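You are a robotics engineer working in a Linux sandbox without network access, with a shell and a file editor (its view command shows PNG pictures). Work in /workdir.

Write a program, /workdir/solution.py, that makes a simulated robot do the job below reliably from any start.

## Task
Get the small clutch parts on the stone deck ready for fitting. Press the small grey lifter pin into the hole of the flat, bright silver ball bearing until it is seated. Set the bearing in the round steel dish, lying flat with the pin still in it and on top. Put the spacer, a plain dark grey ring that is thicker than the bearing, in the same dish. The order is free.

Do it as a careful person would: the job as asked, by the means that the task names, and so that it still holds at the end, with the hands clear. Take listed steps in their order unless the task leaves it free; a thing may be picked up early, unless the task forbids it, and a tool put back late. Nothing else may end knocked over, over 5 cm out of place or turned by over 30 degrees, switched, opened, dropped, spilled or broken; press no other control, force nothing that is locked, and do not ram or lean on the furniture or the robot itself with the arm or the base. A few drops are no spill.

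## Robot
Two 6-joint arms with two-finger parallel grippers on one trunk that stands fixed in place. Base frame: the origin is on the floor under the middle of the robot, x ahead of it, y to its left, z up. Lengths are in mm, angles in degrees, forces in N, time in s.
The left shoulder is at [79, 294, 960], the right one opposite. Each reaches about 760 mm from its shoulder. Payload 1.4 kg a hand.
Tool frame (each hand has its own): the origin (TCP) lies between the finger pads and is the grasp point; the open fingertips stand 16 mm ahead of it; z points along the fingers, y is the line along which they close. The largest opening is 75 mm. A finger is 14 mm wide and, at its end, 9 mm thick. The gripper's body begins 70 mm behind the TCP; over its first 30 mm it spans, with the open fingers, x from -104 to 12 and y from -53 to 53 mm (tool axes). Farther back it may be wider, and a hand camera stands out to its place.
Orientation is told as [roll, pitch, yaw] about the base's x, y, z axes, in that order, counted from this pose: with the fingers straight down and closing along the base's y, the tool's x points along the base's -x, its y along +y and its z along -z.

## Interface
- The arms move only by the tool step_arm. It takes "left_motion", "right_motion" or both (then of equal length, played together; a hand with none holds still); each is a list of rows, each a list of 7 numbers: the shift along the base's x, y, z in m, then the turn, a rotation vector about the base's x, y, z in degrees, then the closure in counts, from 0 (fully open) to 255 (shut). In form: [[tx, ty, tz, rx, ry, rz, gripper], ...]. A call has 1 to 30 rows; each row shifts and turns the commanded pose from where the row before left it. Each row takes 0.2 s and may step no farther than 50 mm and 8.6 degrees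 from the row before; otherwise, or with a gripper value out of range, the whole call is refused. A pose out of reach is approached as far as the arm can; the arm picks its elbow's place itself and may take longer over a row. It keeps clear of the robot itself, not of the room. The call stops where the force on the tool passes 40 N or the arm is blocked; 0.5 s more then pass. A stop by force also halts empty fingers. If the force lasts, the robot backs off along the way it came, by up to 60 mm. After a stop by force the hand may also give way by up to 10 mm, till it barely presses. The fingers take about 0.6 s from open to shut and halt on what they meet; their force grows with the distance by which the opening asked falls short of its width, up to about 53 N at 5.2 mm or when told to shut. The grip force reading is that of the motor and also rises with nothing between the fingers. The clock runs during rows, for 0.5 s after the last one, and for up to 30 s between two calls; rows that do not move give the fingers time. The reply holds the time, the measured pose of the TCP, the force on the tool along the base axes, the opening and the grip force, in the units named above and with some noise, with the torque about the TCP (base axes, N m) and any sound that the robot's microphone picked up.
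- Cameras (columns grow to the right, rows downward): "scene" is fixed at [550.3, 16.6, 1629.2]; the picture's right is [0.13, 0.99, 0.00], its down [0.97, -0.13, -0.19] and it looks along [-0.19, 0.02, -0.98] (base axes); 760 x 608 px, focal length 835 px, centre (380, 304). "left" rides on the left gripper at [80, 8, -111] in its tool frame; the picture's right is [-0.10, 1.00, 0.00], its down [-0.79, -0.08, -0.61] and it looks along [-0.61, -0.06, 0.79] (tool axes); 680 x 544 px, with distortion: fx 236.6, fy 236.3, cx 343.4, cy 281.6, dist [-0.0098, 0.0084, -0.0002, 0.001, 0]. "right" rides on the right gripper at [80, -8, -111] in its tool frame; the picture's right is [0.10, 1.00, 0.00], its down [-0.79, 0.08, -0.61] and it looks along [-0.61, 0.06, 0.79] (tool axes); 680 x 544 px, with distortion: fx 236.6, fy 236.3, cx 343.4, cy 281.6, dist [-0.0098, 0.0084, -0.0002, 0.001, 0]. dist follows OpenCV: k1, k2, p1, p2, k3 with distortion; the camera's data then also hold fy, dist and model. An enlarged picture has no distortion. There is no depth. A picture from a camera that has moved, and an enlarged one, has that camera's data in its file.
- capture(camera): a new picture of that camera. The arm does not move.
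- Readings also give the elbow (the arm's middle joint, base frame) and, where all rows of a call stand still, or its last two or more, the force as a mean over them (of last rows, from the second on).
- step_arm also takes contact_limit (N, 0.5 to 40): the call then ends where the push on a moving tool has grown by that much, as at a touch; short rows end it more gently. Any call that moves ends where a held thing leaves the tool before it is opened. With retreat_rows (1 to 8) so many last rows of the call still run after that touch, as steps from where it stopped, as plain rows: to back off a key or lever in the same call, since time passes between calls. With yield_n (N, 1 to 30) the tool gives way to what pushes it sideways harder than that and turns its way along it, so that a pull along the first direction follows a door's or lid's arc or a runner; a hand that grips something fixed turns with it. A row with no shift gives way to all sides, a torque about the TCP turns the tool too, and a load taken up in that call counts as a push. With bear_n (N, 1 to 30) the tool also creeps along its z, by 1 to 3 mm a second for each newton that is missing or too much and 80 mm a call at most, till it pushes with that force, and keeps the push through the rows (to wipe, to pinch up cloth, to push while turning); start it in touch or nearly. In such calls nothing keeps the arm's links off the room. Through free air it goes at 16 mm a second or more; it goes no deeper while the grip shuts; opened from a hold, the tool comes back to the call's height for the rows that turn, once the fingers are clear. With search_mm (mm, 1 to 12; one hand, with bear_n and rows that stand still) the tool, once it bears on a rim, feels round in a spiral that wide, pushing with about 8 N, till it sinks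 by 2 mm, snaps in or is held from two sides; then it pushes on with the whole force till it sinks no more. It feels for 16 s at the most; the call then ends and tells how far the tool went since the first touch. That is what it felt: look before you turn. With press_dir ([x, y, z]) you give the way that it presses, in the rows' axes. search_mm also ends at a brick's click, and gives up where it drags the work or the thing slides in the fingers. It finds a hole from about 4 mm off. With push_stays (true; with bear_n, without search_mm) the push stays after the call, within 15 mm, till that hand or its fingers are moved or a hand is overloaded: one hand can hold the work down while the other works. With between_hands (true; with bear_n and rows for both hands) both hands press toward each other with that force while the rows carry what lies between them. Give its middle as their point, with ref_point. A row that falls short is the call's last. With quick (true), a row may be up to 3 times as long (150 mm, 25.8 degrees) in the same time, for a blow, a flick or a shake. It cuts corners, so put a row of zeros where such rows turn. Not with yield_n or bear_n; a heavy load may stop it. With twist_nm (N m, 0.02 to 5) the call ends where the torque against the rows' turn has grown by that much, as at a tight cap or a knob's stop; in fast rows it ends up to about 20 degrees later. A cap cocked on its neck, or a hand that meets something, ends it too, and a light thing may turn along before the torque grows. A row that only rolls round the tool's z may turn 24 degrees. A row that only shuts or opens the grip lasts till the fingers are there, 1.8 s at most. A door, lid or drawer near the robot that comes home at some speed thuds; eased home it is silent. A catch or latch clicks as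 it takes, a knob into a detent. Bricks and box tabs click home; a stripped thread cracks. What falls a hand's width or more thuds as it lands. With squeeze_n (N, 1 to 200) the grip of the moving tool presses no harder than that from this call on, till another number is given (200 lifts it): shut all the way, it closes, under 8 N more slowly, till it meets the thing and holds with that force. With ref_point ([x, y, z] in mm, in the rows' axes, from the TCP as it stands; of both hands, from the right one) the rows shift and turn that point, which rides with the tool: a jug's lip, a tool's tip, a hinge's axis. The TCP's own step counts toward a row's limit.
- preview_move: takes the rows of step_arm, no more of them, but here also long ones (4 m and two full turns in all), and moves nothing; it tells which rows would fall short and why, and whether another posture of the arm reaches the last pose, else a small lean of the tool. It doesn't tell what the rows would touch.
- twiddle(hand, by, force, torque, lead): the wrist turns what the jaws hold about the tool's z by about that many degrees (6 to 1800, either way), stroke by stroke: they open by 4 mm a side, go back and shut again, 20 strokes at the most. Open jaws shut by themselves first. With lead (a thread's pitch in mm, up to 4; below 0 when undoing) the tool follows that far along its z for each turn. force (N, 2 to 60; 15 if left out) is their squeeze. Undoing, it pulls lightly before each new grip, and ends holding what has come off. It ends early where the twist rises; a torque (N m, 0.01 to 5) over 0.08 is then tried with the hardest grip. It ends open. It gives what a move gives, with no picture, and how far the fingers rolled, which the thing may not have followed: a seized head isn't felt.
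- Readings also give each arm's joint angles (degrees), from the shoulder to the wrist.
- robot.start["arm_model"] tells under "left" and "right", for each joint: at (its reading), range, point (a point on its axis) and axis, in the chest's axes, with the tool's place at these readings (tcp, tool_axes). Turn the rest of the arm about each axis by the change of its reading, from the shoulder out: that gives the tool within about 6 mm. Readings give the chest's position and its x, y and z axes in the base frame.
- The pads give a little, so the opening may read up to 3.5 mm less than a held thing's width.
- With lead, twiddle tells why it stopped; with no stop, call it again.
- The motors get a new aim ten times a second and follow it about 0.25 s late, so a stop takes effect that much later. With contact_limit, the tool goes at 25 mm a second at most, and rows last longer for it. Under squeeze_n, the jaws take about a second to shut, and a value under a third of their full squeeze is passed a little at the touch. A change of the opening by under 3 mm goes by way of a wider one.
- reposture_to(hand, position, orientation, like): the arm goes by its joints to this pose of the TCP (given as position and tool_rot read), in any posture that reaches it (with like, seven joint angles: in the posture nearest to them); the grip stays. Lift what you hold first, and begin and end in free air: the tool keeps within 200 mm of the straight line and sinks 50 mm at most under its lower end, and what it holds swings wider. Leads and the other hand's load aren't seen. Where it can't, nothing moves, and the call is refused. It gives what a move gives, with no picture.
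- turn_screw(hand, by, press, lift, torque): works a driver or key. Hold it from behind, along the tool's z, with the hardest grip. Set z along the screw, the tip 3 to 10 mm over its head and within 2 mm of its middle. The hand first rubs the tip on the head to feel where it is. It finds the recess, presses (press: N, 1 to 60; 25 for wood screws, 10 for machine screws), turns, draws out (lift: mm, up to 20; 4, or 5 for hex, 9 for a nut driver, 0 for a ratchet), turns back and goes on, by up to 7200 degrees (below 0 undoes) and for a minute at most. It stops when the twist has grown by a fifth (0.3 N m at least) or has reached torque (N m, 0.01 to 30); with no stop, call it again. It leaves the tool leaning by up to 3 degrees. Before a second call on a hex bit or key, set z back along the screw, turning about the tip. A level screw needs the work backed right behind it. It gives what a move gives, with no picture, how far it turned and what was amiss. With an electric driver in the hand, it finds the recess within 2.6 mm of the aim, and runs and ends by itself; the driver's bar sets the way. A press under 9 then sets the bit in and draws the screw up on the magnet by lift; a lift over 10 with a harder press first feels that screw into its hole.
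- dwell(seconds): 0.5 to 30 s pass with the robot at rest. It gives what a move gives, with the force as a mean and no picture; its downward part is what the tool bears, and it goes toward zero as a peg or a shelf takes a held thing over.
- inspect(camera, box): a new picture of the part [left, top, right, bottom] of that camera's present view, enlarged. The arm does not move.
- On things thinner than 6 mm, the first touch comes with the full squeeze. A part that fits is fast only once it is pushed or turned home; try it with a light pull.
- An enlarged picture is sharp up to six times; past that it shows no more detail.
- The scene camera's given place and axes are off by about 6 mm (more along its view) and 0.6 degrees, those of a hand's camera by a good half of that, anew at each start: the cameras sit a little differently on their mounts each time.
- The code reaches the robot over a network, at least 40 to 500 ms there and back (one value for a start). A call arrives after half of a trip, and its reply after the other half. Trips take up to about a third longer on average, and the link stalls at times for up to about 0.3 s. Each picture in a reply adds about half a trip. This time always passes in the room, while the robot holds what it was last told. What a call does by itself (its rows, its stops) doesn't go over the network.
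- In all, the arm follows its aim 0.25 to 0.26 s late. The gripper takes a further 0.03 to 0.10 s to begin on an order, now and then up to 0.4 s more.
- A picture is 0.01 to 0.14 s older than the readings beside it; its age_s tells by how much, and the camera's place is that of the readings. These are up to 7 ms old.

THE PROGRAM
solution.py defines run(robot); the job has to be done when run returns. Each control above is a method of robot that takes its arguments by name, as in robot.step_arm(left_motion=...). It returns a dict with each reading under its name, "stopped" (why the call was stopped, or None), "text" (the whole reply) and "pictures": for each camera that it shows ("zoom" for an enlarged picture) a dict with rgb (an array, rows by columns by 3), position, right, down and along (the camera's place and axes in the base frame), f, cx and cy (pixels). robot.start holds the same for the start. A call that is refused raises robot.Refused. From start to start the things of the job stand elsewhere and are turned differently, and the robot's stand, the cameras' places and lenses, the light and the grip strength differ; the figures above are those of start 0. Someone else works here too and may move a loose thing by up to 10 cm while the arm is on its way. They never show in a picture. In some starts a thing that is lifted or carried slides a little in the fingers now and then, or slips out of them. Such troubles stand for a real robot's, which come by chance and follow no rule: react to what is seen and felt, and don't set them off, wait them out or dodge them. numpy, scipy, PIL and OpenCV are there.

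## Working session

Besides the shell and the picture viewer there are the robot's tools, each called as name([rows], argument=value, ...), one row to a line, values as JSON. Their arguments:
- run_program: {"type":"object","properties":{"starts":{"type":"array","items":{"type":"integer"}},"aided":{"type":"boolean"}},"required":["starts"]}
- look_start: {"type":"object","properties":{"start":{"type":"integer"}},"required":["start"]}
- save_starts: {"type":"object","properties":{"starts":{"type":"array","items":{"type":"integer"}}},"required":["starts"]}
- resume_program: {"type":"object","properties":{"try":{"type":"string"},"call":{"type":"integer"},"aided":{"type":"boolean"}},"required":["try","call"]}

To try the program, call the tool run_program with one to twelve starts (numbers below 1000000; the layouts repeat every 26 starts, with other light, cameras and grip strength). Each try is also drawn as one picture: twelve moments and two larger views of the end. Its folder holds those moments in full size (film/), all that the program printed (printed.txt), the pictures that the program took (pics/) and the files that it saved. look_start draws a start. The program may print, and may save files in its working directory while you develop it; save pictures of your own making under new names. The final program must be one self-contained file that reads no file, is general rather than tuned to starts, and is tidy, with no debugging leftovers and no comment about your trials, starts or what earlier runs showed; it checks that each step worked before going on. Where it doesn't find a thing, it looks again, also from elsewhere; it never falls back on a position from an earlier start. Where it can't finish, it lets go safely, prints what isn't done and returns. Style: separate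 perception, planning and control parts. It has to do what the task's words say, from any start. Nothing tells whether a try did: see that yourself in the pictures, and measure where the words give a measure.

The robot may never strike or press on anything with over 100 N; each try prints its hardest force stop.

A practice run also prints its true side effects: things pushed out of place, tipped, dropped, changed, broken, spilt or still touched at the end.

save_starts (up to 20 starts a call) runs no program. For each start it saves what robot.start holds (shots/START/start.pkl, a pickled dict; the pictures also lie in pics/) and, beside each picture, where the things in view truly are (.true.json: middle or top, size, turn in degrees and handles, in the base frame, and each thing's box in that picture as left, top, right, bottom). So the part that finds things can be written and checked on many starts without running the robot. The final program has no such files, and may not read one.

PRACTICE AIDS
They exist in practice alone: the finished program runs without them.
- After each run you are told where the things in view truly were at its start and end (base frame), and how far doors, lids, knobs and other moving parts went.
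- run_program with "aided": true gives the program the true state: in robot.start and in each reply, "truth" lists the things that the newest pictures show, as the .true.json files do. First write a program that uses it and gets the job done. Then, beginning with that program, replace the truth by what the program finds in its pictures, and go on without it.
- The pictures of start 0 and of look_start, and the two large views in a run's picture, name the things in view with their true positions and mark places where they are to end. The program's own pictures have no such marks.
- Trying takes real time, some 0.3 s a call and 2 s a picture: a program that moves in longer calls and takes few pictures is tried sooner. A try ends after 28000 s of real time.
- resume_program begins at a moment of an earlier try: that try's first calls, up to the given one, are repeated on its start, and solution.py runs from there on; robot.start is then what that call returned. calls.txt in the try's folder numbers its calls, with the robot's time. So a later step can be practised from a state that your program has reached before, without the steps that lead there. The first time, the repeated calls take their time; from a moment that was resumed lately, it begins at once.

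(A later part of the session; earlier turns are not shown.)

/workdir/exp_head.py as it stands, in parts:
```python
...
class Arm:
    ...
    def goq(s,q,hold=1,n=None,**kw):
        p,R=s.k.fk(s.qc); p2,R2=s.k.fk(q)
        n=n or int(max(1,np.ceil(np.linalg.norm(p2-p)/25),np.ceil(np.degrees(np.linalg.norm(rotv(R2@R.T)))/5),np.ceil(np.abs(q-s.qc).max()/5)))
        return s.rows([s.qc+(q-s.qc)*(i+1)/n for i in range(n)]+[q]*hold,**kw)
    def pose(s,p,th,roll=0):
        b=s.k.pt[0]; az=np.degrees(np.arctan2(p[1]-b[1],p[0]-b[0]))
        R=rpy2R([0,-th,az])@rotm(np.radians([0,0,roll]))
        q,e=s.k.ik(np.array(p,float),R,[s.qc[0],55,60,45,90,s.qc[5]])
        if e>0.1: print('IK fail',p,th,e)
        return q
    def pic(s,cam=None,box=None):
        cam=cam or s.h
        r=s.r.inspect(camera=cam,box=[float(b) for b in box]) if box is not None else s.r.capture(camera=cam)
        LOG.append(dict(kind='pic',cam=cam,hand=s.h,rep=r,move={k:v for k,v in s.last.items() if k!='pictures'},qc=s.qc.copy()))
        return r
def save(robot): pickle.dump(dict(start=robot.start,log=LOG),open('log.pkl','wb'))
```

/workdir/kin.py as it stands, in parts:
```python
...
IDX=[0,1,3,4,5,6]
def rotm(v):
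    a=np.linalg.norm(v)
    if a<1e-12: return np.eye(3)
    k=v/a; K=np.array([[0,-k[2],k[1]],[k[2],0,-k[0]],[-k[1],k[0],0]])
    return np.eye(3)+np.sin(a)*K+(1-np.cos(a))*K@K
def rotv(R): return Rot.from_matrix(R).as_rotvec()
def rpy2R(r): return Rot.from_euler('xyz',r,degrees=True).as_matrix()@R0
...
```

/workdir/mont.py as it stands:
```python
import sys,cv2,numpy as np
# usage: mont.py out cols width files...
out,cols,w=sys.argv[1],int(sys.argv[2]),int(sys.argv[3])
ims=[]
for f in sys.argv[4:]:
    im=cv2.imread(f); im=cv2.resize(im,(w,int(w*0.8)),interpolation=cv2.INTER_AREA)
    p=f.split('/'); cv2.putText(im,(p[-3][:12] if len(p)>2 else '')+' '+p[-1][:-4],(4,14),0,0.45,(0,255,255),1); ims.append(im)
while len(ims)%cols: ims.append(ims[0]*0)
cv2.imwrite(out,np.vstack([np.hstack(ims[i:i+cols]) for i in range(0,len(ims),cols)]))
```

run_program(starts=[2], aided=true)

```text
start 2: the program ran to its end; ended at 155 s after 66 calls; force stops 0; side effects: none; picture: runs/007_start2/film.png
truly, at the start (base frame, mm): clutch release bearing middle [555.0, -182.0, 724.0], turned -68.0 degrees; steel parts dish middle [576.0, 130.0, 741.0], turned -91.0 degrees; spacer ring middle [658.0, -107.0, 727.0], turned -56.0 degrees; rag middle [540.0, -689.0, 727.0]
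truly, at the end (base frame, mm): clutch release bearing middle [555.0, -182.0, 724.0], turned -68.0 degrees; steel parts dish middle [576.0, 130.0, 741.0], turned -91.0 degrees; spacer ring middle [658.0, -107.0, 727.0], turned -56.0 degrees; clutch lifter pin middle [590.0, -130.0, 731.0], turned -90.0 degrees; oil dipstick middle [918.0, -101.0, 827.0], turned -82.0 degrees; clutch cover middle [920.0, -22.0, 781.0], turned -82.0 degrees; low stool middle [814.0, -375.0, 800.0], turned -90.0 degrees; oil bottle middle [832.0, 248.0, 748.0], turned 2.0 degrees; rag middle [956.0, -375.0, 730.0]
 -0.9]
  dwell    t 75.7 err [-0.02  0.43 -0.15  0.12  0.    0.1 ] dp [-0.7 -0.2 -2.5] F [2.9, 1.7, -0.7]
slow       t 81.9 err [ 0.18  0.73 -0.35  0.62  0.2   0.3 ] dp [-2.7 -0.2 -3.5] F [0.1, 0.9, -1.6]
  dwell    t 83.0 err [ 0.18  0.73 -0.35  0.62  0.2   0.3 ] dp [-2.6 -0.2 -3.4] F [0.2, 0.9, -1.2]
slow       t 89.2 err [-0.22 -0.27 -0.55  0.22 -0.3  -0.2 ] dp [3.6 0.6 3.8] F [0.5, -0.3, -0.5]
  dwell    t 90.2 err [-0.22 -0.27 -0.55  0.22 -0.3  -0.2 ] dp [3.5 0.6 3.6] F [0.4, -0.6, 1.4]
vert       t 96.0 err [-0.12 -0.57 -0.75  0.52 -0.3  -0.2 ] dp [4.2 1.3 6.1] F [0.4, -0.2, 2.2]
  dwell    t 97.1 err [-0.12 -0.57 -0.75  0.52 -0.3  -0.2 ] dp [4.1 1.3 6.1] F [-0.1, 0.1, 1.6]
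vert       t 102.9 err [-0.22  1.03 -0.05  0.02 -0.3  -0.2 ] dp [-2.6 -1.8 -6.6] F [1.1, -0.2, -2.9]
  dwell    t 104.0 err [-0.22  0.93 -0.05  0.02 -0.3  -0.2 ] dp [-2.5 -1.7 -6.5] F [0.7, -0.1, -2.9]
go         t 106.5 err [ 0.35 -0.48 -0.48  0.87  0.1   0.  ] dp [-0.5  3.1  5.6] F [-4.5, -1.3, 2.0]
  dwell    t 107.6 err [ 0.35 -0.48 -0.48  0.87  0.1   0.  ] dp [-0.5  3.1  5.6] F [-5.1, -1.3, 0.5]
  dwell    t 108.7 err [ 0.35 -0.48 -0.48  0.87  0.1   0.  ] dp [-0.4  3.   5.6] F [-5.1, -1.0, 1.2]
  dwell    t 109.8 err [ 0.35 -0.48 -0.48  0.87  0.1   0.  ] dp [-0.4  3.   5.6] F [-4.8, -1.5, 1.1]
dither     t 117.3 err [ 0.05  0.62 -1.08  0.77 -0.1   0.1 ] dp [ 0.5  1.2 -1.9] F [8.8, 3.6, -1.2]
  dwell    t 118.4 err [ 0.05  0.72 -1.08  0.77 -0.1   0.  ] dp [ 0.7  0.8 -2.1] F [3.8, 1.8, -0.2]
dither     t 126.0 err [-0.15  0.32 -0.88  0.67 -0.2   0.  ] dp [ 1.9 -0.5  0.5] F [3.8, 2.7, 0.1]
  dwell    t 127.1 err [-0.05  0.42 -0.88  0.67 -0.2   0.  ] dp [1.5 0.1 0. ] F [0.7, -0.1, -1.4]
slow       t 133.2 err [ 0.25  0.82 -0.98  0.57  0.1   0.2 ] dp [ 0.3  2.2 -3.2] F [2.6, 1.9, -0.6]
  dwell    t 134.3 err [ 0.25  0.82 -0.98  0.57  0.1   0.2 ] dp [ 0.3  2.2 -3.2] F [2.3, 2.5, -0.5]
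slow       t 140.5 err [-0.25  0.12 -1.18  0.67 -0.3  -0.3 ] dp [ 3.7 -0.6  4. ] F [-0.5, 0.0, -0.4]
  dwell    t 141.6 err [-0.25  0.12 -1.18  0.67 -0.3  -0.3 ] dp [ 3.7 -0.5  4. ] F [-0.9, -0.6, 0.9]
vert       t 147.4 err [-0.15 -0.58 -1.28  1.17 -0.3  -0.3 ] dp [ 4.5  0.2 11.2] F [0.7, -0.8, 1.7]
  dwell    t 148.4 err [-0.15 -0.58 -1.28  1.17 -0.3  -0.3 ] dp [ 4.4  0.2 11.1] F [1.3, -0.8, 1.5]
vert       t 154.2 err [-0.15  1.32 -0.48  0.27 -0.2  -0.3 ] dp [ -1.9  -1.5 -10.9] F [1.4, 0.6, -1.7]
  dwell    t 155.3 err [-0.15  1.32 -0.48  0.27 -0.2  -0.3 ] dp [ -1.8  -1.5 -10.7] F [2.0, 0.7, -3.1]
```

```bash
cd /workdir; grep -v dwell runs/007_start2/printed.txt | head -16; python3 - <<'E'
import pickle
d=pickle.load(open('/workdir/runs/007_start2/log.pkl','rb'))
print(d['log'][-1]['rep']['text'], d['log'][-1]['rep'].keys(), d['log'][-1]['rep'].get('truth'))
E
```

```text
go         t 4.6 err [-0.06 -0.62  0.21  0.71 -0.   -0.1 ] dp [-2.6 -1.   2.4] F [-3.9, -2.1, 0.2]
dither     t 15.4 err [ 0.04  0.28 -0.29  0.11 -0.2   0.  ] dp [ 0.2  0.5 -1.3] F [0.4, 0.0, 0.0]
dither     t 24.1 err [-0.06  0.18  0.01 -0.09 -0.2  -0.1 ] dp [-0.4 -0.3 -1.7] F [-1.8, -1.0, -0.4]
slow       t 31.3 err [0.24 0.58 0.01 0.41 0.1  0.3 ] dp [-4.   0.7 -5.2] F [0.0, 0.5, -1.2]
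slow       t 38.6 err [-0.16 -0.22 -0.59  0.01 -0.2  -0.4 ] dp [4.4 0.5 4.4] F [2.2, 0.2, 0.4]
vert       t 45.5 err [-0.06 -0.62 -0.69  0.71 -0.2  -0.2 ] dp [2.9 0.7 7.4] F [0.1, 0.7, 2.8]
vert       t 52.3 err [-0.06  1.08  0.21 -0.19 -0.2  -0.1 ] dp [-3.2 -1.2 -9.3] F [0.7, 0.3, -2.5]
go         t 55.2 err [-0.42  1.03 -0.55 -0.38 -0.1  -0.1 ] dp [ 2.4 -1.4 -5.2] F [4.7, 0.7, -1.6]
dither     t 66.0 err [-0.12  0.33 -0.25  0.22 -0.2  -0.1 ] dp [-0.4 -0.3 -1.4] F [-1.7, -0.3, -0.9]
dither     t 74.7 err [-0.02  0.43 -0.15  0.12  0.    0.1 ] dp [-0.7 -0.2 -2.5] F [3.2, 1.4, -0.9]
slow       t 81.9 err [ 0.18  0.73 -0.35  0.62  0.2   0.3 ] dp [-2.7 -0.2 -3.5] F [0.1, 0.9, -1.6]
slow       t 89.2 err [-0.22 -0.27 -0.55  0.22 -0.3  -0.2 ] dp [3.6 0.6 3.8] F [0.5, -0.3, -0.5]
vert       t 96.0 err [-0.12 -0.57 -0.75  0.52 -0.3  -0.2 ] dp [4.2 1.3 6.1] F [0.4, -0.2, 2.2]
vert       t 102.9 err [-0.22  1.03 -0.05  0.02 -0.3  -0.2 ] dp [-2.6 -1.8 -6.6] F [1.1, -0.2, -2.9]
go         t 106.5 err [ 0.35 -0.48 -0.48  0.87  0.1   0.  ] dp [-0.5  3.1  5.6] F [-4.5, -1.3, 2.0]
dither     t 117.3 err [ 0.05  0.62 -1.08  0.77 -0.1   0.1 ] dp [ 0.5  1.2 -1.9] F [8.8, 3.6, -1.2]
t: 154.2
left_position: [252.2, 104.5, 1012.4]
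left_tool_rot: [-0.5, -0.3, -0.1]
left_wrist_force: [-0.7, -0.2, 0.3]
left_torque: [-0.03, 0.04, -0.01]
left_finger_gap: 74.9
left_finger_force: 0.0
left_joint angles: [39.5, 7.5, 0.0, 89.2, 82.8, 89.8, 39.4]
left_elbow: [102.4, 266.0, 1223.8]
right_position: [618.1, -101.5, 779.1]
right_tool_rot: [0.0, -38.9, 19.9]
right_wrist_force: [1.4, 0.6, -1.7]
right_torque: [0.02, -0.05, 0.05]
right_finger_gap: 74.8
right_finger_force: 0.1
right_joint angles: [19.5, 58.7, 0.0, 69.3, 13.1, 89.8, -0.3]
right_elbow: [292.0, -214.7, 1099.0]
right joints allow a turn about the tool's z of: [120.0, -120.0]
chest position: [-0.0, 0.0, 960.2]
chest axes: [[1.0, 0.0, 0.0], [0.0, 1.0, 0.0], [0.0, 0.0, 1.0]] dict_keys(['stopped', 'text', 't', 'left_position', 'left_tool_rot', 'left_wrist_force', 'left_torque', 'left_finger_gap', 'left_finger_force', 'left_joint angles', 'left_elbow', 'right_position', 'right_tool_rot', 'right_wrist_force', 'right_torque', 'right_finger_gap', 'right_finger_force', 'right_joint angles', 'right_elbow', "right joints allow a turn about the tool's z of", 'chest position', 'chest axes', 'truth']) [{'name': 'clutch release bearing', 'centre': [555.0, -182.0, 724.0], 'size': [28.0, 26.0, 8.0], 'yaw': -68.0, 'tilt': 0, 'foot_top_z': [720.0, 728.0]}, {'name': 'steel parts dish', 'centre': [576.0, 130.0, 741.0], 'size': [150.0, 146.0, 42.0], 'yaw': -91.0, 'tilt': 0, 'foot_top_z': [720.0, 762.0]}, {'name': 'spacer ring', 'centre': [658.0, -107.0, 727.0], 'size': [30.0, 26.0, 14.0], 'yaw': -56.0, 'tilt': 0, 'foot_top_z': [720.0, 734.0]}, {'name': 'clutch lifter pin', 'centre': [590.0, -130.0, 731.0], 'size': [19.0, 19.0, 22.0], 'yaw': -90.0, 'tilt': 0, 'foot_top_z': [720.0, 742.0]}, {'name': 'oil dipstick', 'centre': [918.0, -101.0, 827.0], 'size': [28.0, 28.0, 70.0], 'yaw':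 -82.0, 'tilt': 0, 'foot_top_z': [792.0, 862.0]}, {'name': 'clutch cover', 'centre': [920.0, -22.0, 781.0], 'size': [277.0, 215.0, 121.0], 'yaw': -82.0, 'tilt': 0, 'foot_top_z': [720.0, 841.0]}, {'name': 'low stool', 'centre': [814.0, -375.0, 800.0], 'size': [270.0, 180.0, 160.0], 'yaw': -90.0, 'tilt': 0, 'foot_top_z': [720.0, 880.0]}, {'name': 'oil bottle', 'centre': [832.0, 248.0, 748.0], 'size': [115.0, 56.0, 206.0], 'yaw': 2.0, 'tilt': 90, 'foot_top_z': [720.0, 776.0]}, {'name': 'rag', 'centre': [956.0, -375.0, 730.0], 'corners': [[1038.0, -332.0, 725.0], [1012.0, -316.0, 729.0], [881.0, -371.0, 730.0], [978.0, -473.0, 721.0]], 'top_z': 753.0}]
```

```bash
cd /workdir; cat >> exp_head.py <<'E'
def proj(pic,P):
    d=np.asarray(P,float)-pic['position']; z=d@pic['along']
    return np.stack([pic['cx']+pic['f']*(d@pic['right'])/z,pic['cy']+pic['f']*(d@pic['down'])/z],-1)
def truth(rep):
    return {t['name'].split()[-1]:np.array(t['centre']) for t in rep['truth']}
def zbox(u,w): return [u[0]-w/2,u[1]-w*.4,u[0]+w/2,u[1]+w*.4]
E
cat > e3.py <<'E'
def run(robot):
    R=Arm(robot,'right'); L=Arm(robot,'left')
    L.goq(L.pose([300,400,950],10)); R.goq(R.pose([300,-400,950],10))
    r=R.pic('scene'); T=truth(robot.start); T.update(truth(r)); sc=r['pictures']['scene']
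    T.update(truth(R.pic())); print(T)
    for n in ('pin','bearing','ring'):
        if n in T: R.pic('scene',zbox(proj(sc,T[n]),126))
    def look(a,P,w=170):
        r=a.pic(); pic=r['pictures'][a.h]
        u=proj(pic,P); u=np.clip(u,[w/2,w*.4],[680-w/2,544-w*.4])
        a.pic(box=zbox(u,w))
    def tilt(a,P):
        r=np.linalg.norm((P-a.k.pt[0])[:2]); return max(5,(r-470)/4.1)
    a=R
    for n in ('pin','bearing','ring'):
        P=T[n]; th=min(tilt(a,P),48); v=(P-a.k.pt[0])*[1,1,0]; v/=np.linalg.norm(v)
        for h,back,dth in ((110,20,0),(70,10,0),(50,0,0),(60,10,15)):
            if th+dth>50: continue
            a.goq(a.pose(np.r_[P[:2]-v[:2]*back,720+h],th+dth),hold=3); look(a,P)
        a.goq(a.pose(np.r_[P[:2]-v[:2]*20,830],th))
    a.goq(a.pose([480,-250,800],15))
    for g in (0,128,200,255):
        a.goq(a.qc,hold=5,g=g); a.pic(box=[253,200,433,344])
    for roll in (-60,60):
        a.goq(a.pose([480,-150,820],15,roll),g=0,hold=3); a.pic()
    a.goq(a.pose([300,-400,950],10))
    a=L
    for P,th in (([450,0,800],10),([450,0,800],30),([520,100,850],20),([430,150,850],5)):
        a.goq(a.pose(P,th),hold=3); a.pic()
    for g in (0,128,200,255):
        a.goq(a.qc,hold=5,g=g); a.pic(box=[253,200,433,344])
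    save(robot)
E
cat kin.py exp_head.py e3.py > solution.py
```

```text
(no output)
```

run_program(starts=[0,1,6,11], aided=true)

```text
start 0: the program ran to its end; ended at 116 s after 76 calls; force stops 0; side effects: none; picture: runs/008_start0/film.png
truly, at the start (base frame, mm): clutch release bearing middle [460.0, -123.0, 724.0], turned -48.0 degrees; steel parts dish middle [523.0, 166.0, 741.0], turned -120.0 degrees; spacer ring middle [566.0, 5.0, 727.0], turned -31.0 degrees; clutch lifter pin middle [540.0, -130.0, 731.0], turned -90.0 degrees
truly, at the end (base frame, mm): clutch release bearing middle [460.0, -123.0, 724.0], turned -48.0 degrees; steel parts dish middle [523.0, 166.0, 741.0], turned -120.0 degrees; spacer ring middle [566.0, 5.0, 727.0], turned -31.0 degrees; clutch lifter pin middle [540.0, -130.0, 731.0], turned -90.0 degrees; oil bottle middle [782.0, 248.0, 748.0], turned 2.0 degrees; rag middle [490.0, -689.0, 727.0]; bottle cap middle [806.0, 360.0, 748.0], turned 2.0 degrees
{'bearing': array([ 460., -123.,  724.]), 'dish': array([523., 166., 741.]), 'ring': array([566.,   5., 727.]), 'pin': array([ 540., -130.,  731.]), 'rag': array([ 490., -689.,  727.])}

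start 1: the program ran to its end; ended at 122 s after 73 calls; force stops 0; side effects: none; picture: runs/008_start1/film.png
truly, at the start (base frame, mm): clutch release bearing middle [543.0, 22.0, 724.0], turned 73.0 degrees; steel parts dish middle [574.0, 180.0, 741.0], turned 59.0 degrees; spacer ring middle [641.0, -33.0, 727.0], turned 41.0 degrees; clutch lifter pin middle [540.0, -180.0, 731.0], turned -90.0 degrees
truly, at the end (base frame, mm): clutch release bearing middle [564.0, -29.0, 724.0], turned 48.0 degrees; steel parts dish middle [574.0, 180.0, 741.0], turned 59.0 degrees; spacer ring middle [641.0, -33.0, 727.0], turned 41.0 degrees; clutch lifter pin middle [540.0, -180.0, 731.0], turned -90.0 degrees; oil bottle middle [782.0, 198.0, 748.0], turned 2.0 degrees; bottle cap middle [806.0, 310.0, 748.0], turned 2.0 degrees; rag middle [490.0, -739.0, 727.0]
{'bearing': array([543.,  22., 724.]), 'dish': array([574., 180., 741.]), 'ring': array([641., -33., 727.]), 'pin': array([ 540., -180.,  731.])}

start 6: the program ran to its end; ended at 89 s after 73 calls; force stops 0; side effects: none; picture: runs/008_start6/film.png
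truly, at the start (base frame, mm): clutch release bearing middle [479.0, -93.0, 724.0], turned -53.0 degrees; steel parts dish middle [582.0, 243.0, 741.0], turned -54.0 degrees; spacer ring middle [656.0, 14.0, 727.0], turned 148.0 degrees; rag middle [490.0, -689.0, 727.0]
truly, at the end (base frame, mm): clutch release bearing middle [479.0, -93.0, 724.0], turned -53.0 degrees; steel parts dish middle [582.0, 243.0, 741.0], turned -54.0 degrees; spacer ring middle [656.0, 14.0, 727.0], turned 148.0 degrees; clutch lifter pin middle [540.0, -130.0, 731.0], turned -90.0 degrees; oil bottle middle [782.0, 248.0, 748.0], turned 2.0 degrees; rag middle [490.0, -689.0, 727.0]; bottle cap middle [806.0, 360.0, 748.0], turned 2.0 degrees
{'bearing': array([479., -93., 724.]), 'dish': array([582., 243., 741.]), 'ring': array([656.,  14., 727.]), 'rag': array([ 490., -689.,  727.]), 'pin': array([ 540., -130.,  731.])}

start 11: the program ran to its end; ended at 107 s after 76 calls; force stops 0; side effects: none; picture: runs/008_start11/film.png
truly, at the start (base frame, mm): clutch release bearing middle [434.0, -138.0, 724.0], turned 147.0 degrees; steel parts dish middle [488.0, 148.0, 741.0], turned -95.0 degrees; spacer ring middle [578.0, -191.0, 727.0], turned 174.0 degrees; clutch lifter pin middle [490.0, -180.0, 731.0], turned -90.0 degrees
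truly, at the end (base frame, mm): clutch release bearing middle [434.0, -138.0, 724.0], turned 147.0 degrees; steel parts dish middle [488.0, 148.0, 741.0], turned -95.0 degrees; spacer ring middle [578.0, -191.0, 727.0], turned 174.0 degrees; oil bottle middle [732.0, 198.0, 748.0], turned 2.0 degrees; clutch lifter pin middle [490.0, -180.0, 731.0], turned -90.0 degrees; bottle cap middle [756.0, 310.0, 748.0], turned 2.0 degrees; rag middle [440.0, -739.0, 727.0]; low stool middle [714.0, -425.0, 800.0], turned -90.0 degrees
{'bearing': array([ 434., -138.,  724.]), 'dish': array([488., 148., 741.]), 'ring': array([ 578., -191.,  727.]), 'pin': array([ 490., -180.,  731.]), 'rag': array([ 440., -739.,  727.]), 'stool': array([ 714., -425.,  800.])}
```

```bash
cd /workdir; python3 mont.py pics/a.png 6 330 $(ls runs/008_start1/pics/*.png | tail -n +4 | head -36)
```

```text
(no output)
```

View /workdir/pics/a.png

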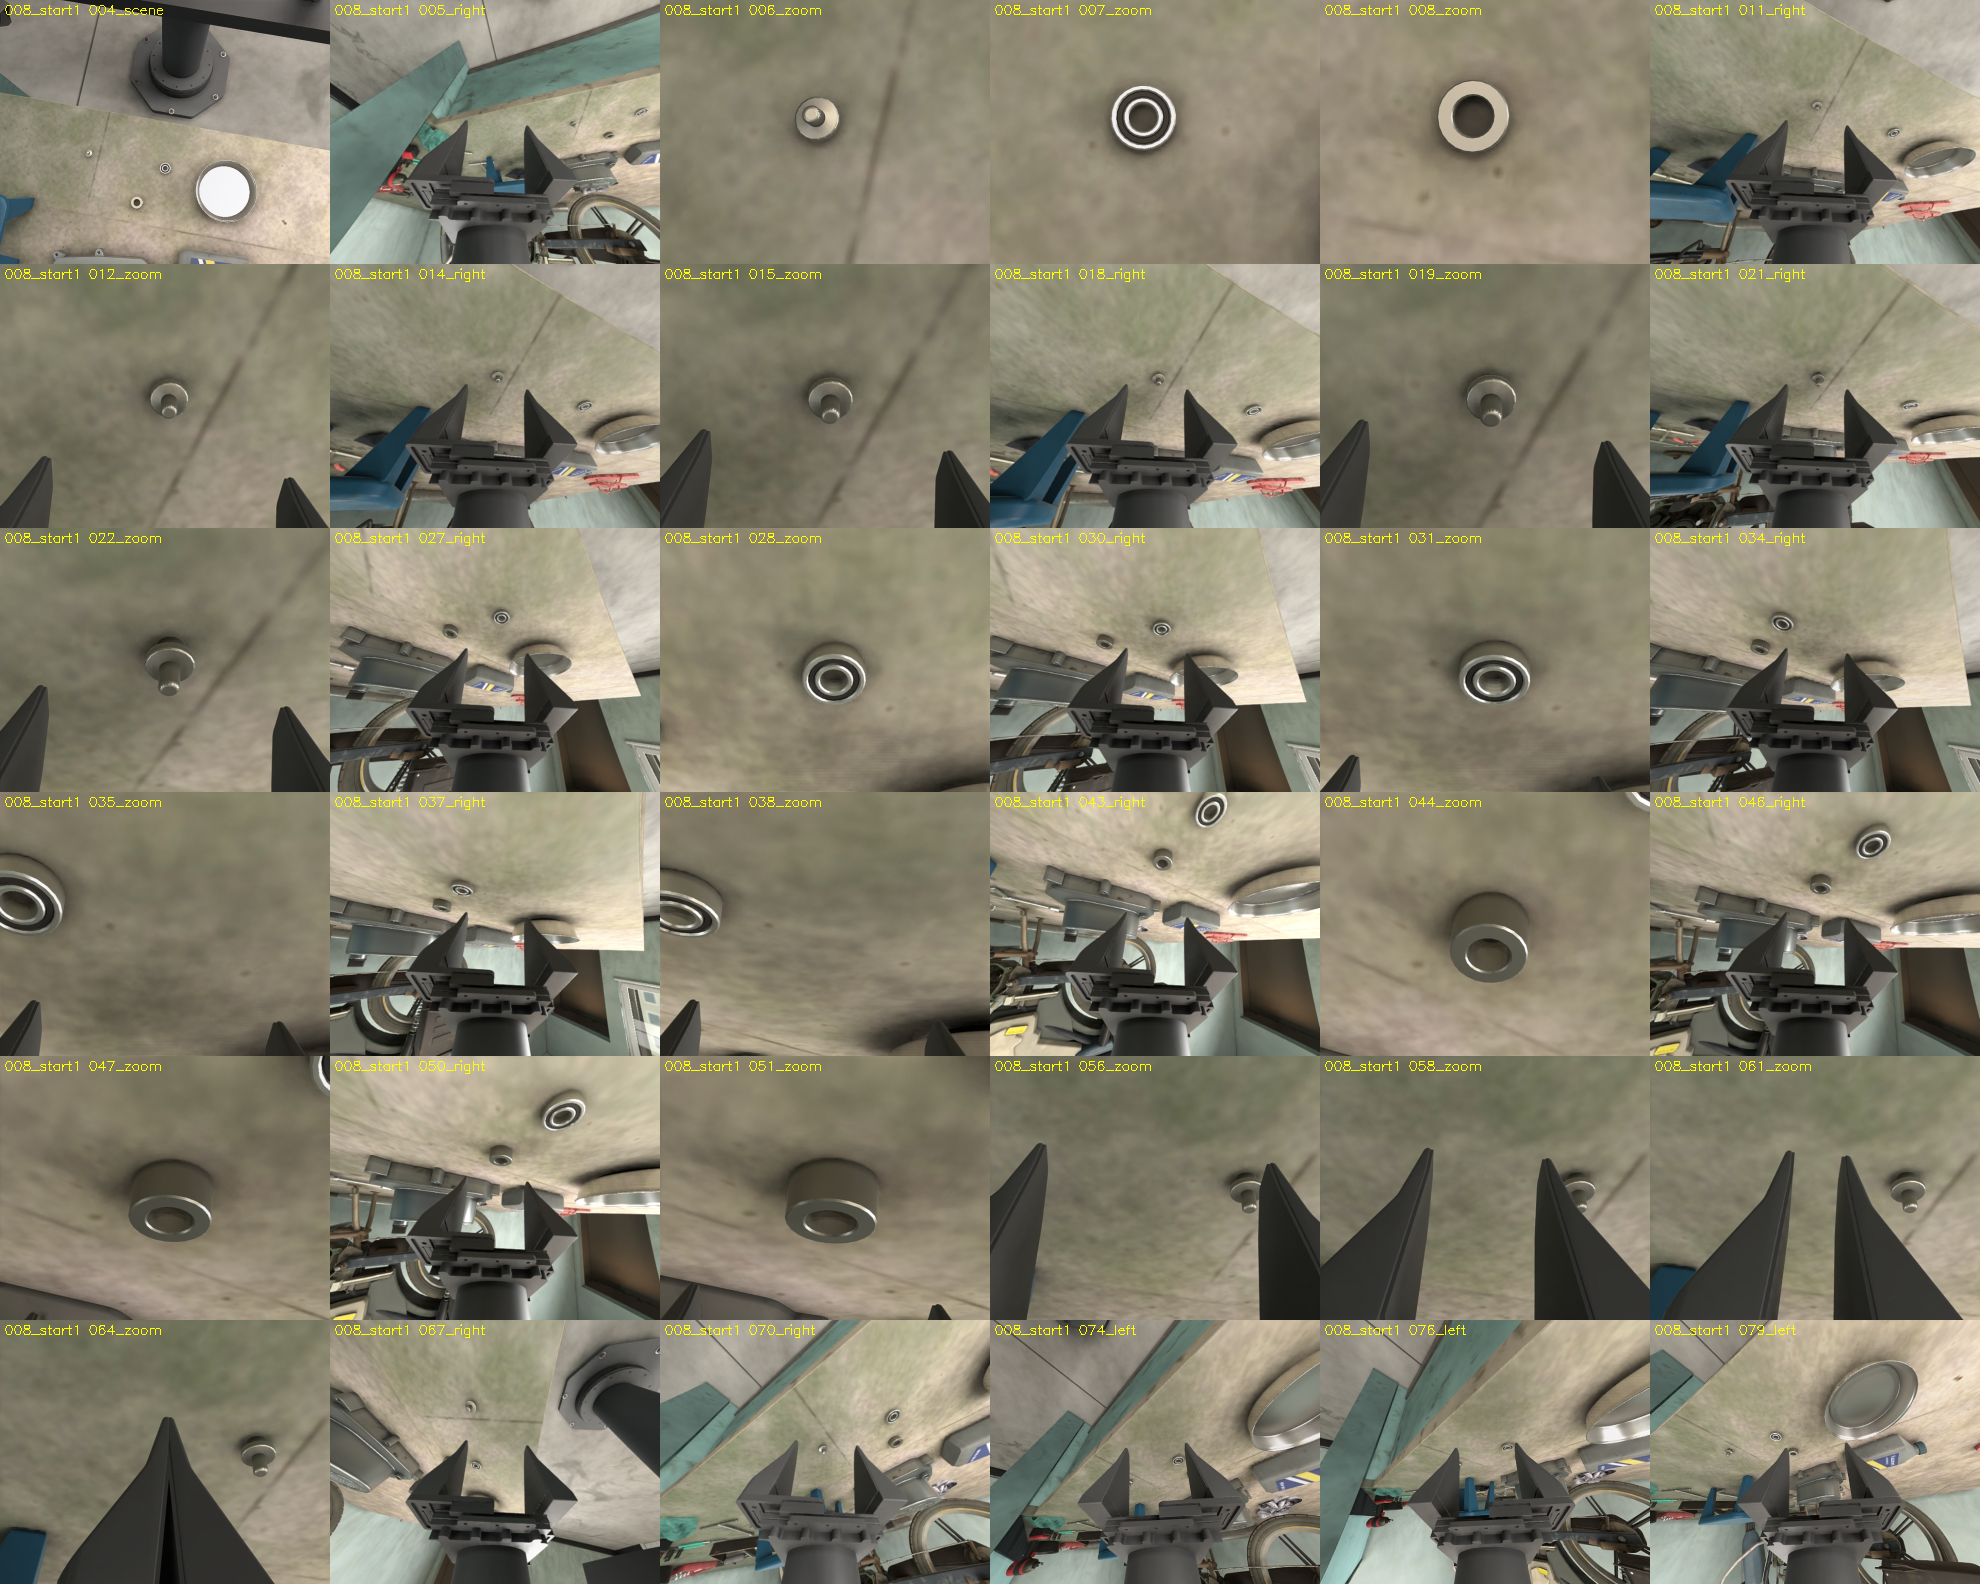

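```bash
cd /workdir; cat > reg.py <<'E'
import numpy as np,cv2,pickle,sys
from kin import *
from scipy.optimize import least_squares
np.set_printoptions(precision=2,suppress=True,linewidth=170)
class Cam:
    def __init__(s,p):
        s.p=np.array(p['position'],float); s.R=Rot.from_matrix(np.array([p['right'],p['down'],p['along']]).T).as_matrix()
        s.f=np.array([p['f'],p.get('fy',p['f'])]); s.c=np.array([p['cx'],p['cy']]); s.d=p.get('dist'); s.rgb=p['rgb']
    def proj(s,P):
        q=(P-s.p)@s.R; z=q[...,2:]; u=q[...,:2]/np.maximum(z,1e-3)
        if s.d is not None:
            u=np.clip(u,-3,3)
            k1,k2,p1,p2,k3=s.d; x,y=u[...,0],u[...,1]; r2=x*x+y*y; k=1+r2*(k1+r2*(k2+r2*k3))
            u=np.stack([x*k+2*p1*x*y+p2*(r2+2*x*x),y*k+p1*(r2+2*y*y)+2*p2*x*y],-1)
        return u*s.f+s.c-0.5
X0,Y0,NX,NY=330,-480,480,960
G=np.stack([*np.meshgrid(X0+np.arange(NX),Y0+np.arange(NY),indexing='ij'),np.full((NX,NY),720.)],-1)
def ortho(c):
    u=c.proj(G).astype(np.float32)
    im=cv2.remap(c.rgb.astype(np.float32),u[...,0],u[...,1],cv2.INTER_LINEAR)
    h,w=c.rgb.shape[:2]
    ok=(u[...,0]>1)&(u[...,1]>1)&(u[...,0]<w-2)&(u[...,1]<h-2)
    return im,ok
def band(im):
    g=np.log(im.mean(2)+5); b=cv2.GaussianBlur(g,(0,0),1.5)-cv2.GaussianBlur(g,(0,0),6)
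    return np.clip(b,-.04,.04)
def register(c,S,Sok,verbose=False):
    import copy; c=copy.copy(c)
    for it,(W,sr) in enumerate(((24,35),(20,8),(16,4),(16,3))):
        im,ok=ortho(c); B=band(im)
        d=np.linalg.norm(G-c.p,axis=-1); ok&=(d*d/(c.p[2]-720)/c.f[0]<3.0)
        A=[];U=[]
        for i in range(W+sr,NX-W-sr,W):
            for j in range(W+sr,NY-W-sr,W):
                if not(ok[i-W:i+W,j-W:j+W].all() and Sok[i-W:i+W,j-W:j+W].all()): continue
                m=cv2.matchTemplate(S[i-W-sr:i+W+sr,j-W-sr:j+W+sr],B[i-W:i+W,j-W:j+W],cv2.TM_CCOEFF_NORMED)
                a,b=np.unravel_index(m.argmax(),m.shape)
                if m[a,b]<0.55 or not(0<a<2*sr and 0<b<2*sr): continue
                da=.5*(m[a-1,b]-m[a+1,b])/(m[a-1,b]-2*m[a,b]+m[a+1,b]); db=.5*(m[a,b-1]-m[a,b+1])/(m[a,b-1]-2*m[a,b]+m[a,b+1])
                P=G[i,j]-[.5,.5,0]; A.append(P+[a-sr+da,b-sr+db,0]); U.append((P-c.p)@c.R)
        if len(A)<8: return None,len(A),0
        A=np.array(A);U=np.array(U)
        def res(x):
            D=U@(rotm(np.radians(x[3:]))@c.R).T; p=c.p+x[:3]
            return np.r_[(p+D*((720-p[2])/D[:,2:])-A)[:,:2].ravel()]
        x=np.zeros(6)
        for fs in ((8,3,1) if it==0 else (1,.4)):
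            x=least_squares(res,x,loss='cauchy',f_scale=fs).x
        e=np.linalg.norm(res(x).reshape(-1,2),axis=1)
        c.p=c.p+x[:3]; c.R=rotm(np.radians(x[3:]))@c.R
        if verbose: print(it,len(A),(e<1).sum(),np.median(e),x)
    return c,(e<1).sum(),np.median(e)
if __name__=='__main__':
  for run in sys.argv[1:]:
    d=pickle.load(open(f'runs/{run}/log.pkl','rb'))
    pics=[l for l in d['log'] if l['kind']=='pic']
    sc=Cam(pics[0]['rep']['pictures']['scene']); im,Sok=ortho(sc); S=band(im)
    cv2.imwrite('pics/o.png',np.vstack([im[...,::-1],np.dstack([128+S*3000]*3)]))
    out=[]
    for l in pics[1:]:
        h=l['hand']
        if h not in l['rep']['pictures']: continue
        c=Cam(l['rep']['pictures'][h]); c2,n,e=register(c,S,Sok)
        if c2 is None: print('fail',n); continue
        m=l['move']; p=np.array(m[h+'_position']); R=rpy2R(m[h+'_tool_rot'])
        dR=c2.R@c.R.T; p2=c2.p+dR@(p-c.p)
        print(h[0],n,'%.2f'%e,'q',np.array(m[h+'_joint angles'])[IDX].round(),'dTCP',p2-p,'drot(tool)',np.degrees(rotv(dR))@R)
        out.append((h,m,c.p,c.R,c2.p,c2.R,n))
    pickle.dump(out,open(f'runs/{run}/reg.pkl','wb'))
E
time python3 reg.py 008_start0 008_start1 008_start6 008_start11
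```

```text
r 54 0.21 q [-22.  -2. 112.  60.  90.   0.] dTCP [ 6.74  2.24 -1.65] drot(tool) [ 1.66  3.19 -3.7 ]
r 256 0.16 q [20. 57. 53. 60. 90.  0.] dTCP [ 6.3  -6.78 -3.11] drot(tool) [ 1.68  3.05 -3.55]
r 213 0.20 q [20. 63. 51. 57. 90.  0.] dTCP [ 6.09 -6.86 -2.96] drot(tool) [ 1.71  3.08 -3.53]
r 185 0.19 q [20. 67. 46. 56. 90.  0.] dTCP [ 5.43 -6.07 -3.08] drot(tool) [ 1.72  3.07 -3.61]
r 161 0.21 q [20. 49. 83. 24. 90. -0.] dTCP [ 6.78 -5.18 -7.74] drot(tool) [ 1.46  3.26 -3.6 ]
r 216 0.20 q [24. 44. 78. 53. 90. -0.] dTCP [ 8.74 -9.02 -1.93] drot(tool) [ 1.85  3.04 -3.51]
r 183 0.21 q [24. 49. 78. 48. 90. -0.] dTCP [ 9.01 -8.62 -1.07] drot(tool) [ 1.84  2.99 -3.51]
r 169 0.19 q [24. 52. 76. 47. 90. -0.] dTCP [ 8.56 -8.84 -1.21] drot(tool) [ 1.82  3.   -3.51]
r 131 0.22 q [ 24.  39. 101.  21.  90.  -0.] dTCP [ 8.68 -7.99 -5.88] drot(tool) [ 1.65  3.16 -3.57]
r 145 0.17 q [31. 56. 56. 38. 90. -0.] dTCP [ 8.26 -9.22 -8.66] drot(tool) [ 1.51  3.29 -3.35]
r 129 0.21 q [31. 62. 54. 34. 90. -0.] dTCP [ 8.19 -9.16 -8.75] drot(tool) [ 1.51  3.27 -3.41]
r 105 0.18 q [31. 67. 49. 33. 90. -0.] dTCP [ 7.81 -9.13 -9.02] drot(tool) [ 1.53  3.25 -3.4 ]
r 84 0.25 q [31. 54. 82. -0. 90. -0.] dTCP [  9.56  -7.46 -13.18] drot(tool) [ 1.29  3.4  -3.3 ]
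r 159 0.19 q [ 24.  38.  93.  35.  91. -55.] dTCP [13.38 -7.41 -3.45] drot(tool) [-1.5   2.92 -3.51]
r 228 0.18 q [15. 38. 92. 36. 89. 55.] dTCP [ 3.76 -1.1  -6.51] drot(tool) [ 3.6   0.56 -3.72]
l 129 0.22 q [37. 59. 56. 55. 90. -0.] dTCP [  7.38 -12.8    2.55] drot(tool) [-2.32 -4.2   4.  ]
l 102 0.22 q [37. 42. 93. 16. 90. -0.] dTCP [  7.25 -11.44   8.93] drot(tool) [-2.3  -4.13  4.09]
l 184 0.21 q [24. 46. 69. 44. 90.  0.] dTCP [ 7.01 -9.51  7.06] drot(tool) [-2.08 -4.34  4.09]
l 42 1.06 q [22. 39. 83. 54. 90. -0.] dTCP [ 23.13 -13.86   4.95] drot(tool) [-0.21  2.14  3.81]
r 81 0.20 q [-22.  -2. 112.  60.  90.   0.] dTCP [-6.04 -4.91 -1.17] drot(tool) [-1.01  0.21 -1.75]
r 336 0.19 q [14. 57. 53. 63. 90.  0.] dTCP [-5.76 -8.27 -0.9 ] drot(tool) [-0.32  0.38 -1.47]
r 277 0.17 q [14. 62. 52. 60. 90.  0.] dTCP [-6.18 -8.32 -1.07] drot(tool) [-0.32  0.4  -1.49]
r 238 0.20 q [14. 67. 48. 60. 90.  0.] dTCP [-6.24 -8.08 -0.86] drot(tool) [-0.32  0.43 -1.53]
r 208 0.15 q [14. 49. 83. 28. 90.  0.] dTCP [-6.66 -7.84 -1.54] drot(tool) [-0.32  0.55 -1.6 ]
r 207 0.17 q [33. 57. 55. 41. 90. -0.] dTCP [ -4.81 -10.54  -3.79] drot(tool) [-0.07  0.76 -1.68]
r 161 0.19 q [33. 62. 55. 37. 90. -0.] dTCP [ -5.19 -10.64  -3.47] drot(tool) [-0.07  0.75 -1.68]
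r 137 0.19 q [34. 67. 50. 37. 90. -0.] dTCP [ -4.91 -11.29  -3.36] drot(tool) [-0.04  0.72 -1.64]
r 92 0.23 q [34. 53. 83.  3. 90.  0.] dTCP [ -5.25 -10.97  -4.01] drot(tool) [-0.03  0.82 -1.78]
r 138 0.15 q [24. 59. 56. 23. 90. -0.] dTCP [-6.75 -7.35 -3.76] drot(tool) [-0.27  0.74 -1.93]
r 119 0.17 q [25. 65. 54. 20. 90. -0.] dTCP [-6.86 -8.62 -3.67] drot(tool) [-0.24  0.74 -1.87]
r 87 0.20 q [25. 70. 48. 20. 90. -0.] dTCP [-6.74 -8.64 -3.78] drot(tool) [-0.27  0.74 -1.91]
r 230 0.17 q [ 24.  39.  92.  35.  91. -55.] dTCP [-4.19 -8.12 -1.96] drot(tool) [-0.34 -0.01 -1.5 ]
r 235 0.22 q [15. 38. 92. 35. 89. 55.] dTCP [-7.99 -5.7  -1.11] drot(tool) [ 0.2   0.61 -1.78]
l 154 0.17 q [38. 58. 57. 54. 90.  0.] dTCP [-6.93 -1.59 -1.2 ] drot(tool) [-2.95  0.46 -0.6 ]
l 113 0.21 q [38. 42. 93. 16. 90.  0.] dTCP [-7.46 -3.17 -3.82] drot(tool) [-2.58  0.55 -0.41]
l 203 0.16 q [23. 46. 69. 45. 90.  0.] dTCP [-8.73 -4.93 -2.16] drot(tool) [-2.58  0.4  -0.46]
l 208 0.17 q [22. 38. 84. 53. 90. -0.] dTCP [-7.77 -4.58 -0.78] drot(tool) [-2.75  0.25 -0.33]
fail 4
r 229 0.16 q [19. 56. 54. 60. 90.  0.] dTCP [10.   -5.25 -7.15] drot(tool) [-0.59  1.48 -2.59]
r 175 0.18 q [19. 62. 53. 56. 90.  0.] dTCP [10.16 -5.43 -7.5 ] drot(tool) [-0.63  1.46 -2.58]
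r 167 0.21 q [19. 66. 48. 56. 90.  0.] dTCP [10.05 -5.88 -7.28] drot(tool) [-0.62  1.47 -2.59]
r 124 0.19 q [19. 49. 83. 24. 90.  0.] dTCP [10.77 -5.24 -8.87] drot(tool) [-0.57  1.61 -2.73]
r 172 0.19 q [26. 51. 66. 59. 90.  0.] dTCP [10.39 -5.61 -7.23] drot(tool) [-0.61  1.48 -2.57]
r 165 0.25 q [26. 55. 65. 54. 90.  0.] dTCP [10.74 -5.93 -6.71] drot(tool) [-0.57  1.45 -2.6 ]
r 151 0.26 q [26. 60. 62. 54. 90.  0.] dTCP [10.49 -5.7  -6.72] drot(tool) [-0.57  1.45 -2.61]
r 118 0.26 q [26. 44. 92. 25. 90.  0.] dTCP [11.21 -4.93 -7.97] drot(tool) [-0.49  1.58 -2.74]
r 134 0.15 q [27. 64. 51. 17. 90.  0.] dTCP [ 15.1   -5.67 -10.91] drot(tool) [-0.41  1.9  -2.92]
r 95 0.14 q [28. 71. 47. 15. 90.  0.] dTCP [ 14.84  -6.01 -11.02] drot(tool) [-0.42  1.88 -2.95]
r 70 0.18 q [28. 76. 40. 15. 90.  0.] dTCP [ 15.    -6.03 -11.06] drot(tool) [-0.4   1.89 -2.96]
r 189 0.14 q [ 25.  38.  92.  35.  91. -55.] dTCP [13.26 -1.42 -8.1 ] drot(tool) [-1.39  0.16 -2.59]
r 194 0.14 q [15. 38. 92. 35. 89. 55.] dTCP [ 4.71 -1.56 -7.99] drot(tool) [ 0.87  1.52 -2.91]
l 181 0.16 q [38. 58. 56. 55. 90.  0.] dTCP [12.53 10.77 -2.7 ] drot(tool) [0.08 1.86 0.28]
l 149 0.19 q [38. 42. 93. 16. 90.  0.] dTCP [12.07 10.07 -4.48] drot(tool) [0.14 2.   0.61]
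l 232 0.17 q [24. 46. 68. 45. 90. -0.] dTCP [10.37  7.77 -2.34] drot(tool) [0.37 1.78 0.55]
l 206 0.17 q [22. 38. 83. 54. 90. -0.] dTCP [10.33  7.38 -1.04] drot(tool) [0.35 1.65 0.49]
r 165 0.16 q [-23.  -2. 112.  59.  90.   0.] dTCP [ 2.05  1.39 -0.46] drot(tool) [ 0.36 -4.32 -2.87]
r 330 0.20 q [16. 45. 76. 54. 90. -0.] dTCP [ 2.99  9.28 -0.89] drot(tool) [ 0.56 -4.42 -2.88]
r 270 0.22 q [16. 50. 75. 49. 90. -0.] dTCP [ 2.8   9.5  -0.41] drot(tool) [ 0.58 -4.42 -2.94]
r 222 0.22 q [16. 54. 73. 48. 90.  0.] dTCP [ 2.88  8.86 -0.44] drot(tool) [ 0.56 -4.4  -2.87]
r 192 0.19 q [16. 40. 99. 21. 90.  0.] dTCP [3.01 9.16 3.97] drot(tool) [ 0.54 -4.3  -2.83]
r 259 0.20 q [23. 38. 90. 48. 90. -0.] dTCP [ 3.48 11.03 -0.74] drot(tool) [ 0.7  -4.38 -2.84]
r 219 0.22 q [24. 42. 90. 42. 90. -0.] dTCP [ 3.41 10.96 -0.13] drot(tool) [ 0.64 -4.43 -2.8 ]
r 188 0.24 q [24. 46. 88. 41. 90.  0.] dTCP [ 3.26 10.29 -0.09] drot(tool) [ 0.65 -4.38 -2.82]
r 160 0.22 q [ 23.  33. 110.  17.  90.  -0.] dTCP [ 2.96 10.71  4.22] drot(tool) [ 0.65 -4.29 -2.85]
r 296 0.17 q [12. 56. 54. 55. 90.  0.] dTCP [2.2  9.35 1.77] drot(tool) [ 0.51 -4.3  -2.9 ]
r 225 0.17 q [12. 62. 53. 51. 90.  0.] dTCP [1.8  9.35 1.63] drot(tool) [ 0.54 -4.27 -2.88]
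r 185 0.19 q [12. 67. 48. 51. 90.  0.] dTCP [1.48 9.18 1.76] drot(tool) [ 0.55 -4.27 -2.88]
r 150 0.17 q [12. 50. 83. 18. 90.  0.] dTCP [1.62 8.99 5.98] drot(tool) [ 0.49 -4.19 -2.86]
r 236 0.17 q [ 25.  38.  93.  34.  91. -55.] dTCP [ 3.65 11.49  4.4 ] drot(tool) [ 3.6 -1.9 -2.6]
r 289 0.16 q [15. 38. 92. 35. 89. 55.] dTCP [ 1.06 10.86  2.3 ] drot(tool) [-3.12 -3.31 -3.1 ]
l 173 0.18 q [38. 58. 58. 53. 90.  0.] dTCP [ 9.02 17.28 -3.66] drot(tool) [0.35 3.03 0.13]
l 124 0.18 q [38. 42. 93. 16. 90.  0.] dTCP [ 7.76 16.68 -7.85] drot(tool) [0.41 3.24 0.63]
l 211 0.13 q [24. 46. 69. 44. 90. -0.] dTCP [ 5.72 12.18 -3.81] drot(tool) [0.6  2.9  0.48]
l 145 0.23 q [22. 38. 83. 54. 90. -0.] dTCP [ 6.32 10.56 -0.25] drot(tool) [0.64 2.75 0.25][ WARN:0@0.876] global loadsave.cpp:1063 imwrite_ Unsupported depth image for selected encoder is fallbacked to CV_8U.

real	2m23.289s
user	2m18.961s
sys	0m5.833s
```

View /workdir/pics/o.png

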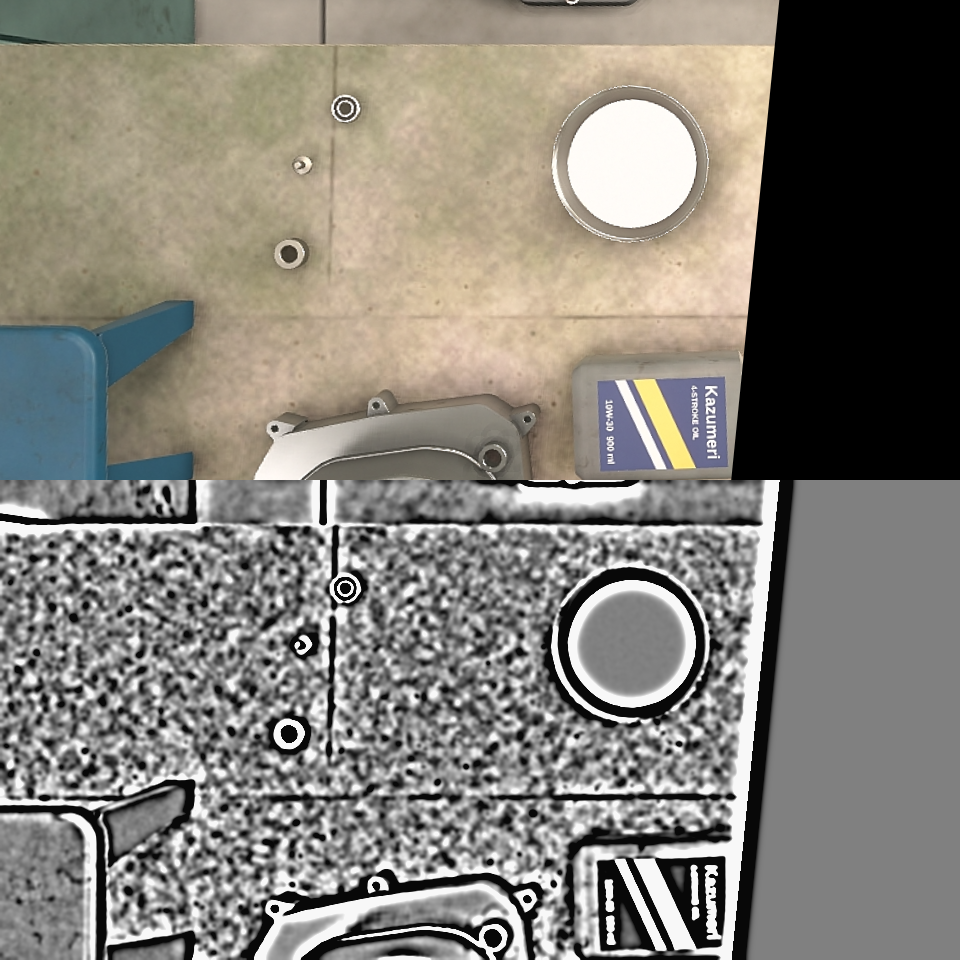

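```bash
cd /workdir; python3 - <<'E'
import cv2,numpy as np
def c(f,w=300,cx=340,cy=272):
    im=cv2.imread('runs/'+f); im=im[cy-w//2:cy+w//2,cx-w//2:cx+w//2]; return cv2.resize(im,(500,500),interpolation=cv2.INTER_CUBIC)
M=np.vstack([np.hstack([c('008_start1/pics/022_zoom.png',200,350,280),c('008_start1/pics/031_zoom.png',220,360,290),c('008_start1/pics/047_zoom.png',240,350,300)]),
np.hstack([c('008_start1/pics/019_zoom.png',200,350,280),c('008_start1/pics/061_zoom.png',260,345,300),c('008_start1/pics/064_zoom.png',260,345,300)])])
cv2.imwrite('pics/a.png',np.clip(M*1.4,0,255).astype(np.uint8))
E
python3 - <<'E'
import json,glob,collections
S=collections.defaultdict(set)
for f in glob.glob('/workdir/shots/*/pics/*.true.json'):
    for t in json.load(open(f))['things']:
        if 'size' in t: S[t['name']].add((tuple(t['size']),tuple(t['foot_top_z'])))
for k,v in S.items(): print(k,v)
E
```

```text
clutch release bearing {((28.0, 26.0, 8.0), (720.0, 728.0))}
steel parts dish {((150.0, 146.0, 42.0), (720.0, 762.0))}
spacer ring {((30.0, 26.0, 14.0), (720.0, 734.0))}
clutch lifter pin {((19.0, 19.0, 22.0), (720.0, 742.0))}
9 mm T-wrench {((213.0, 130.0, 15.0), (717.0, 737.0))}
oil bottle {((115.0, 56.0, 206.0), (720.0, 776.0))}
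cordless driver {((108.0, 56.0, 177.0), (720.0, 897.0))}
low stool {((270.0, 180.0, 160.0), (720.0, 880.0))}
```

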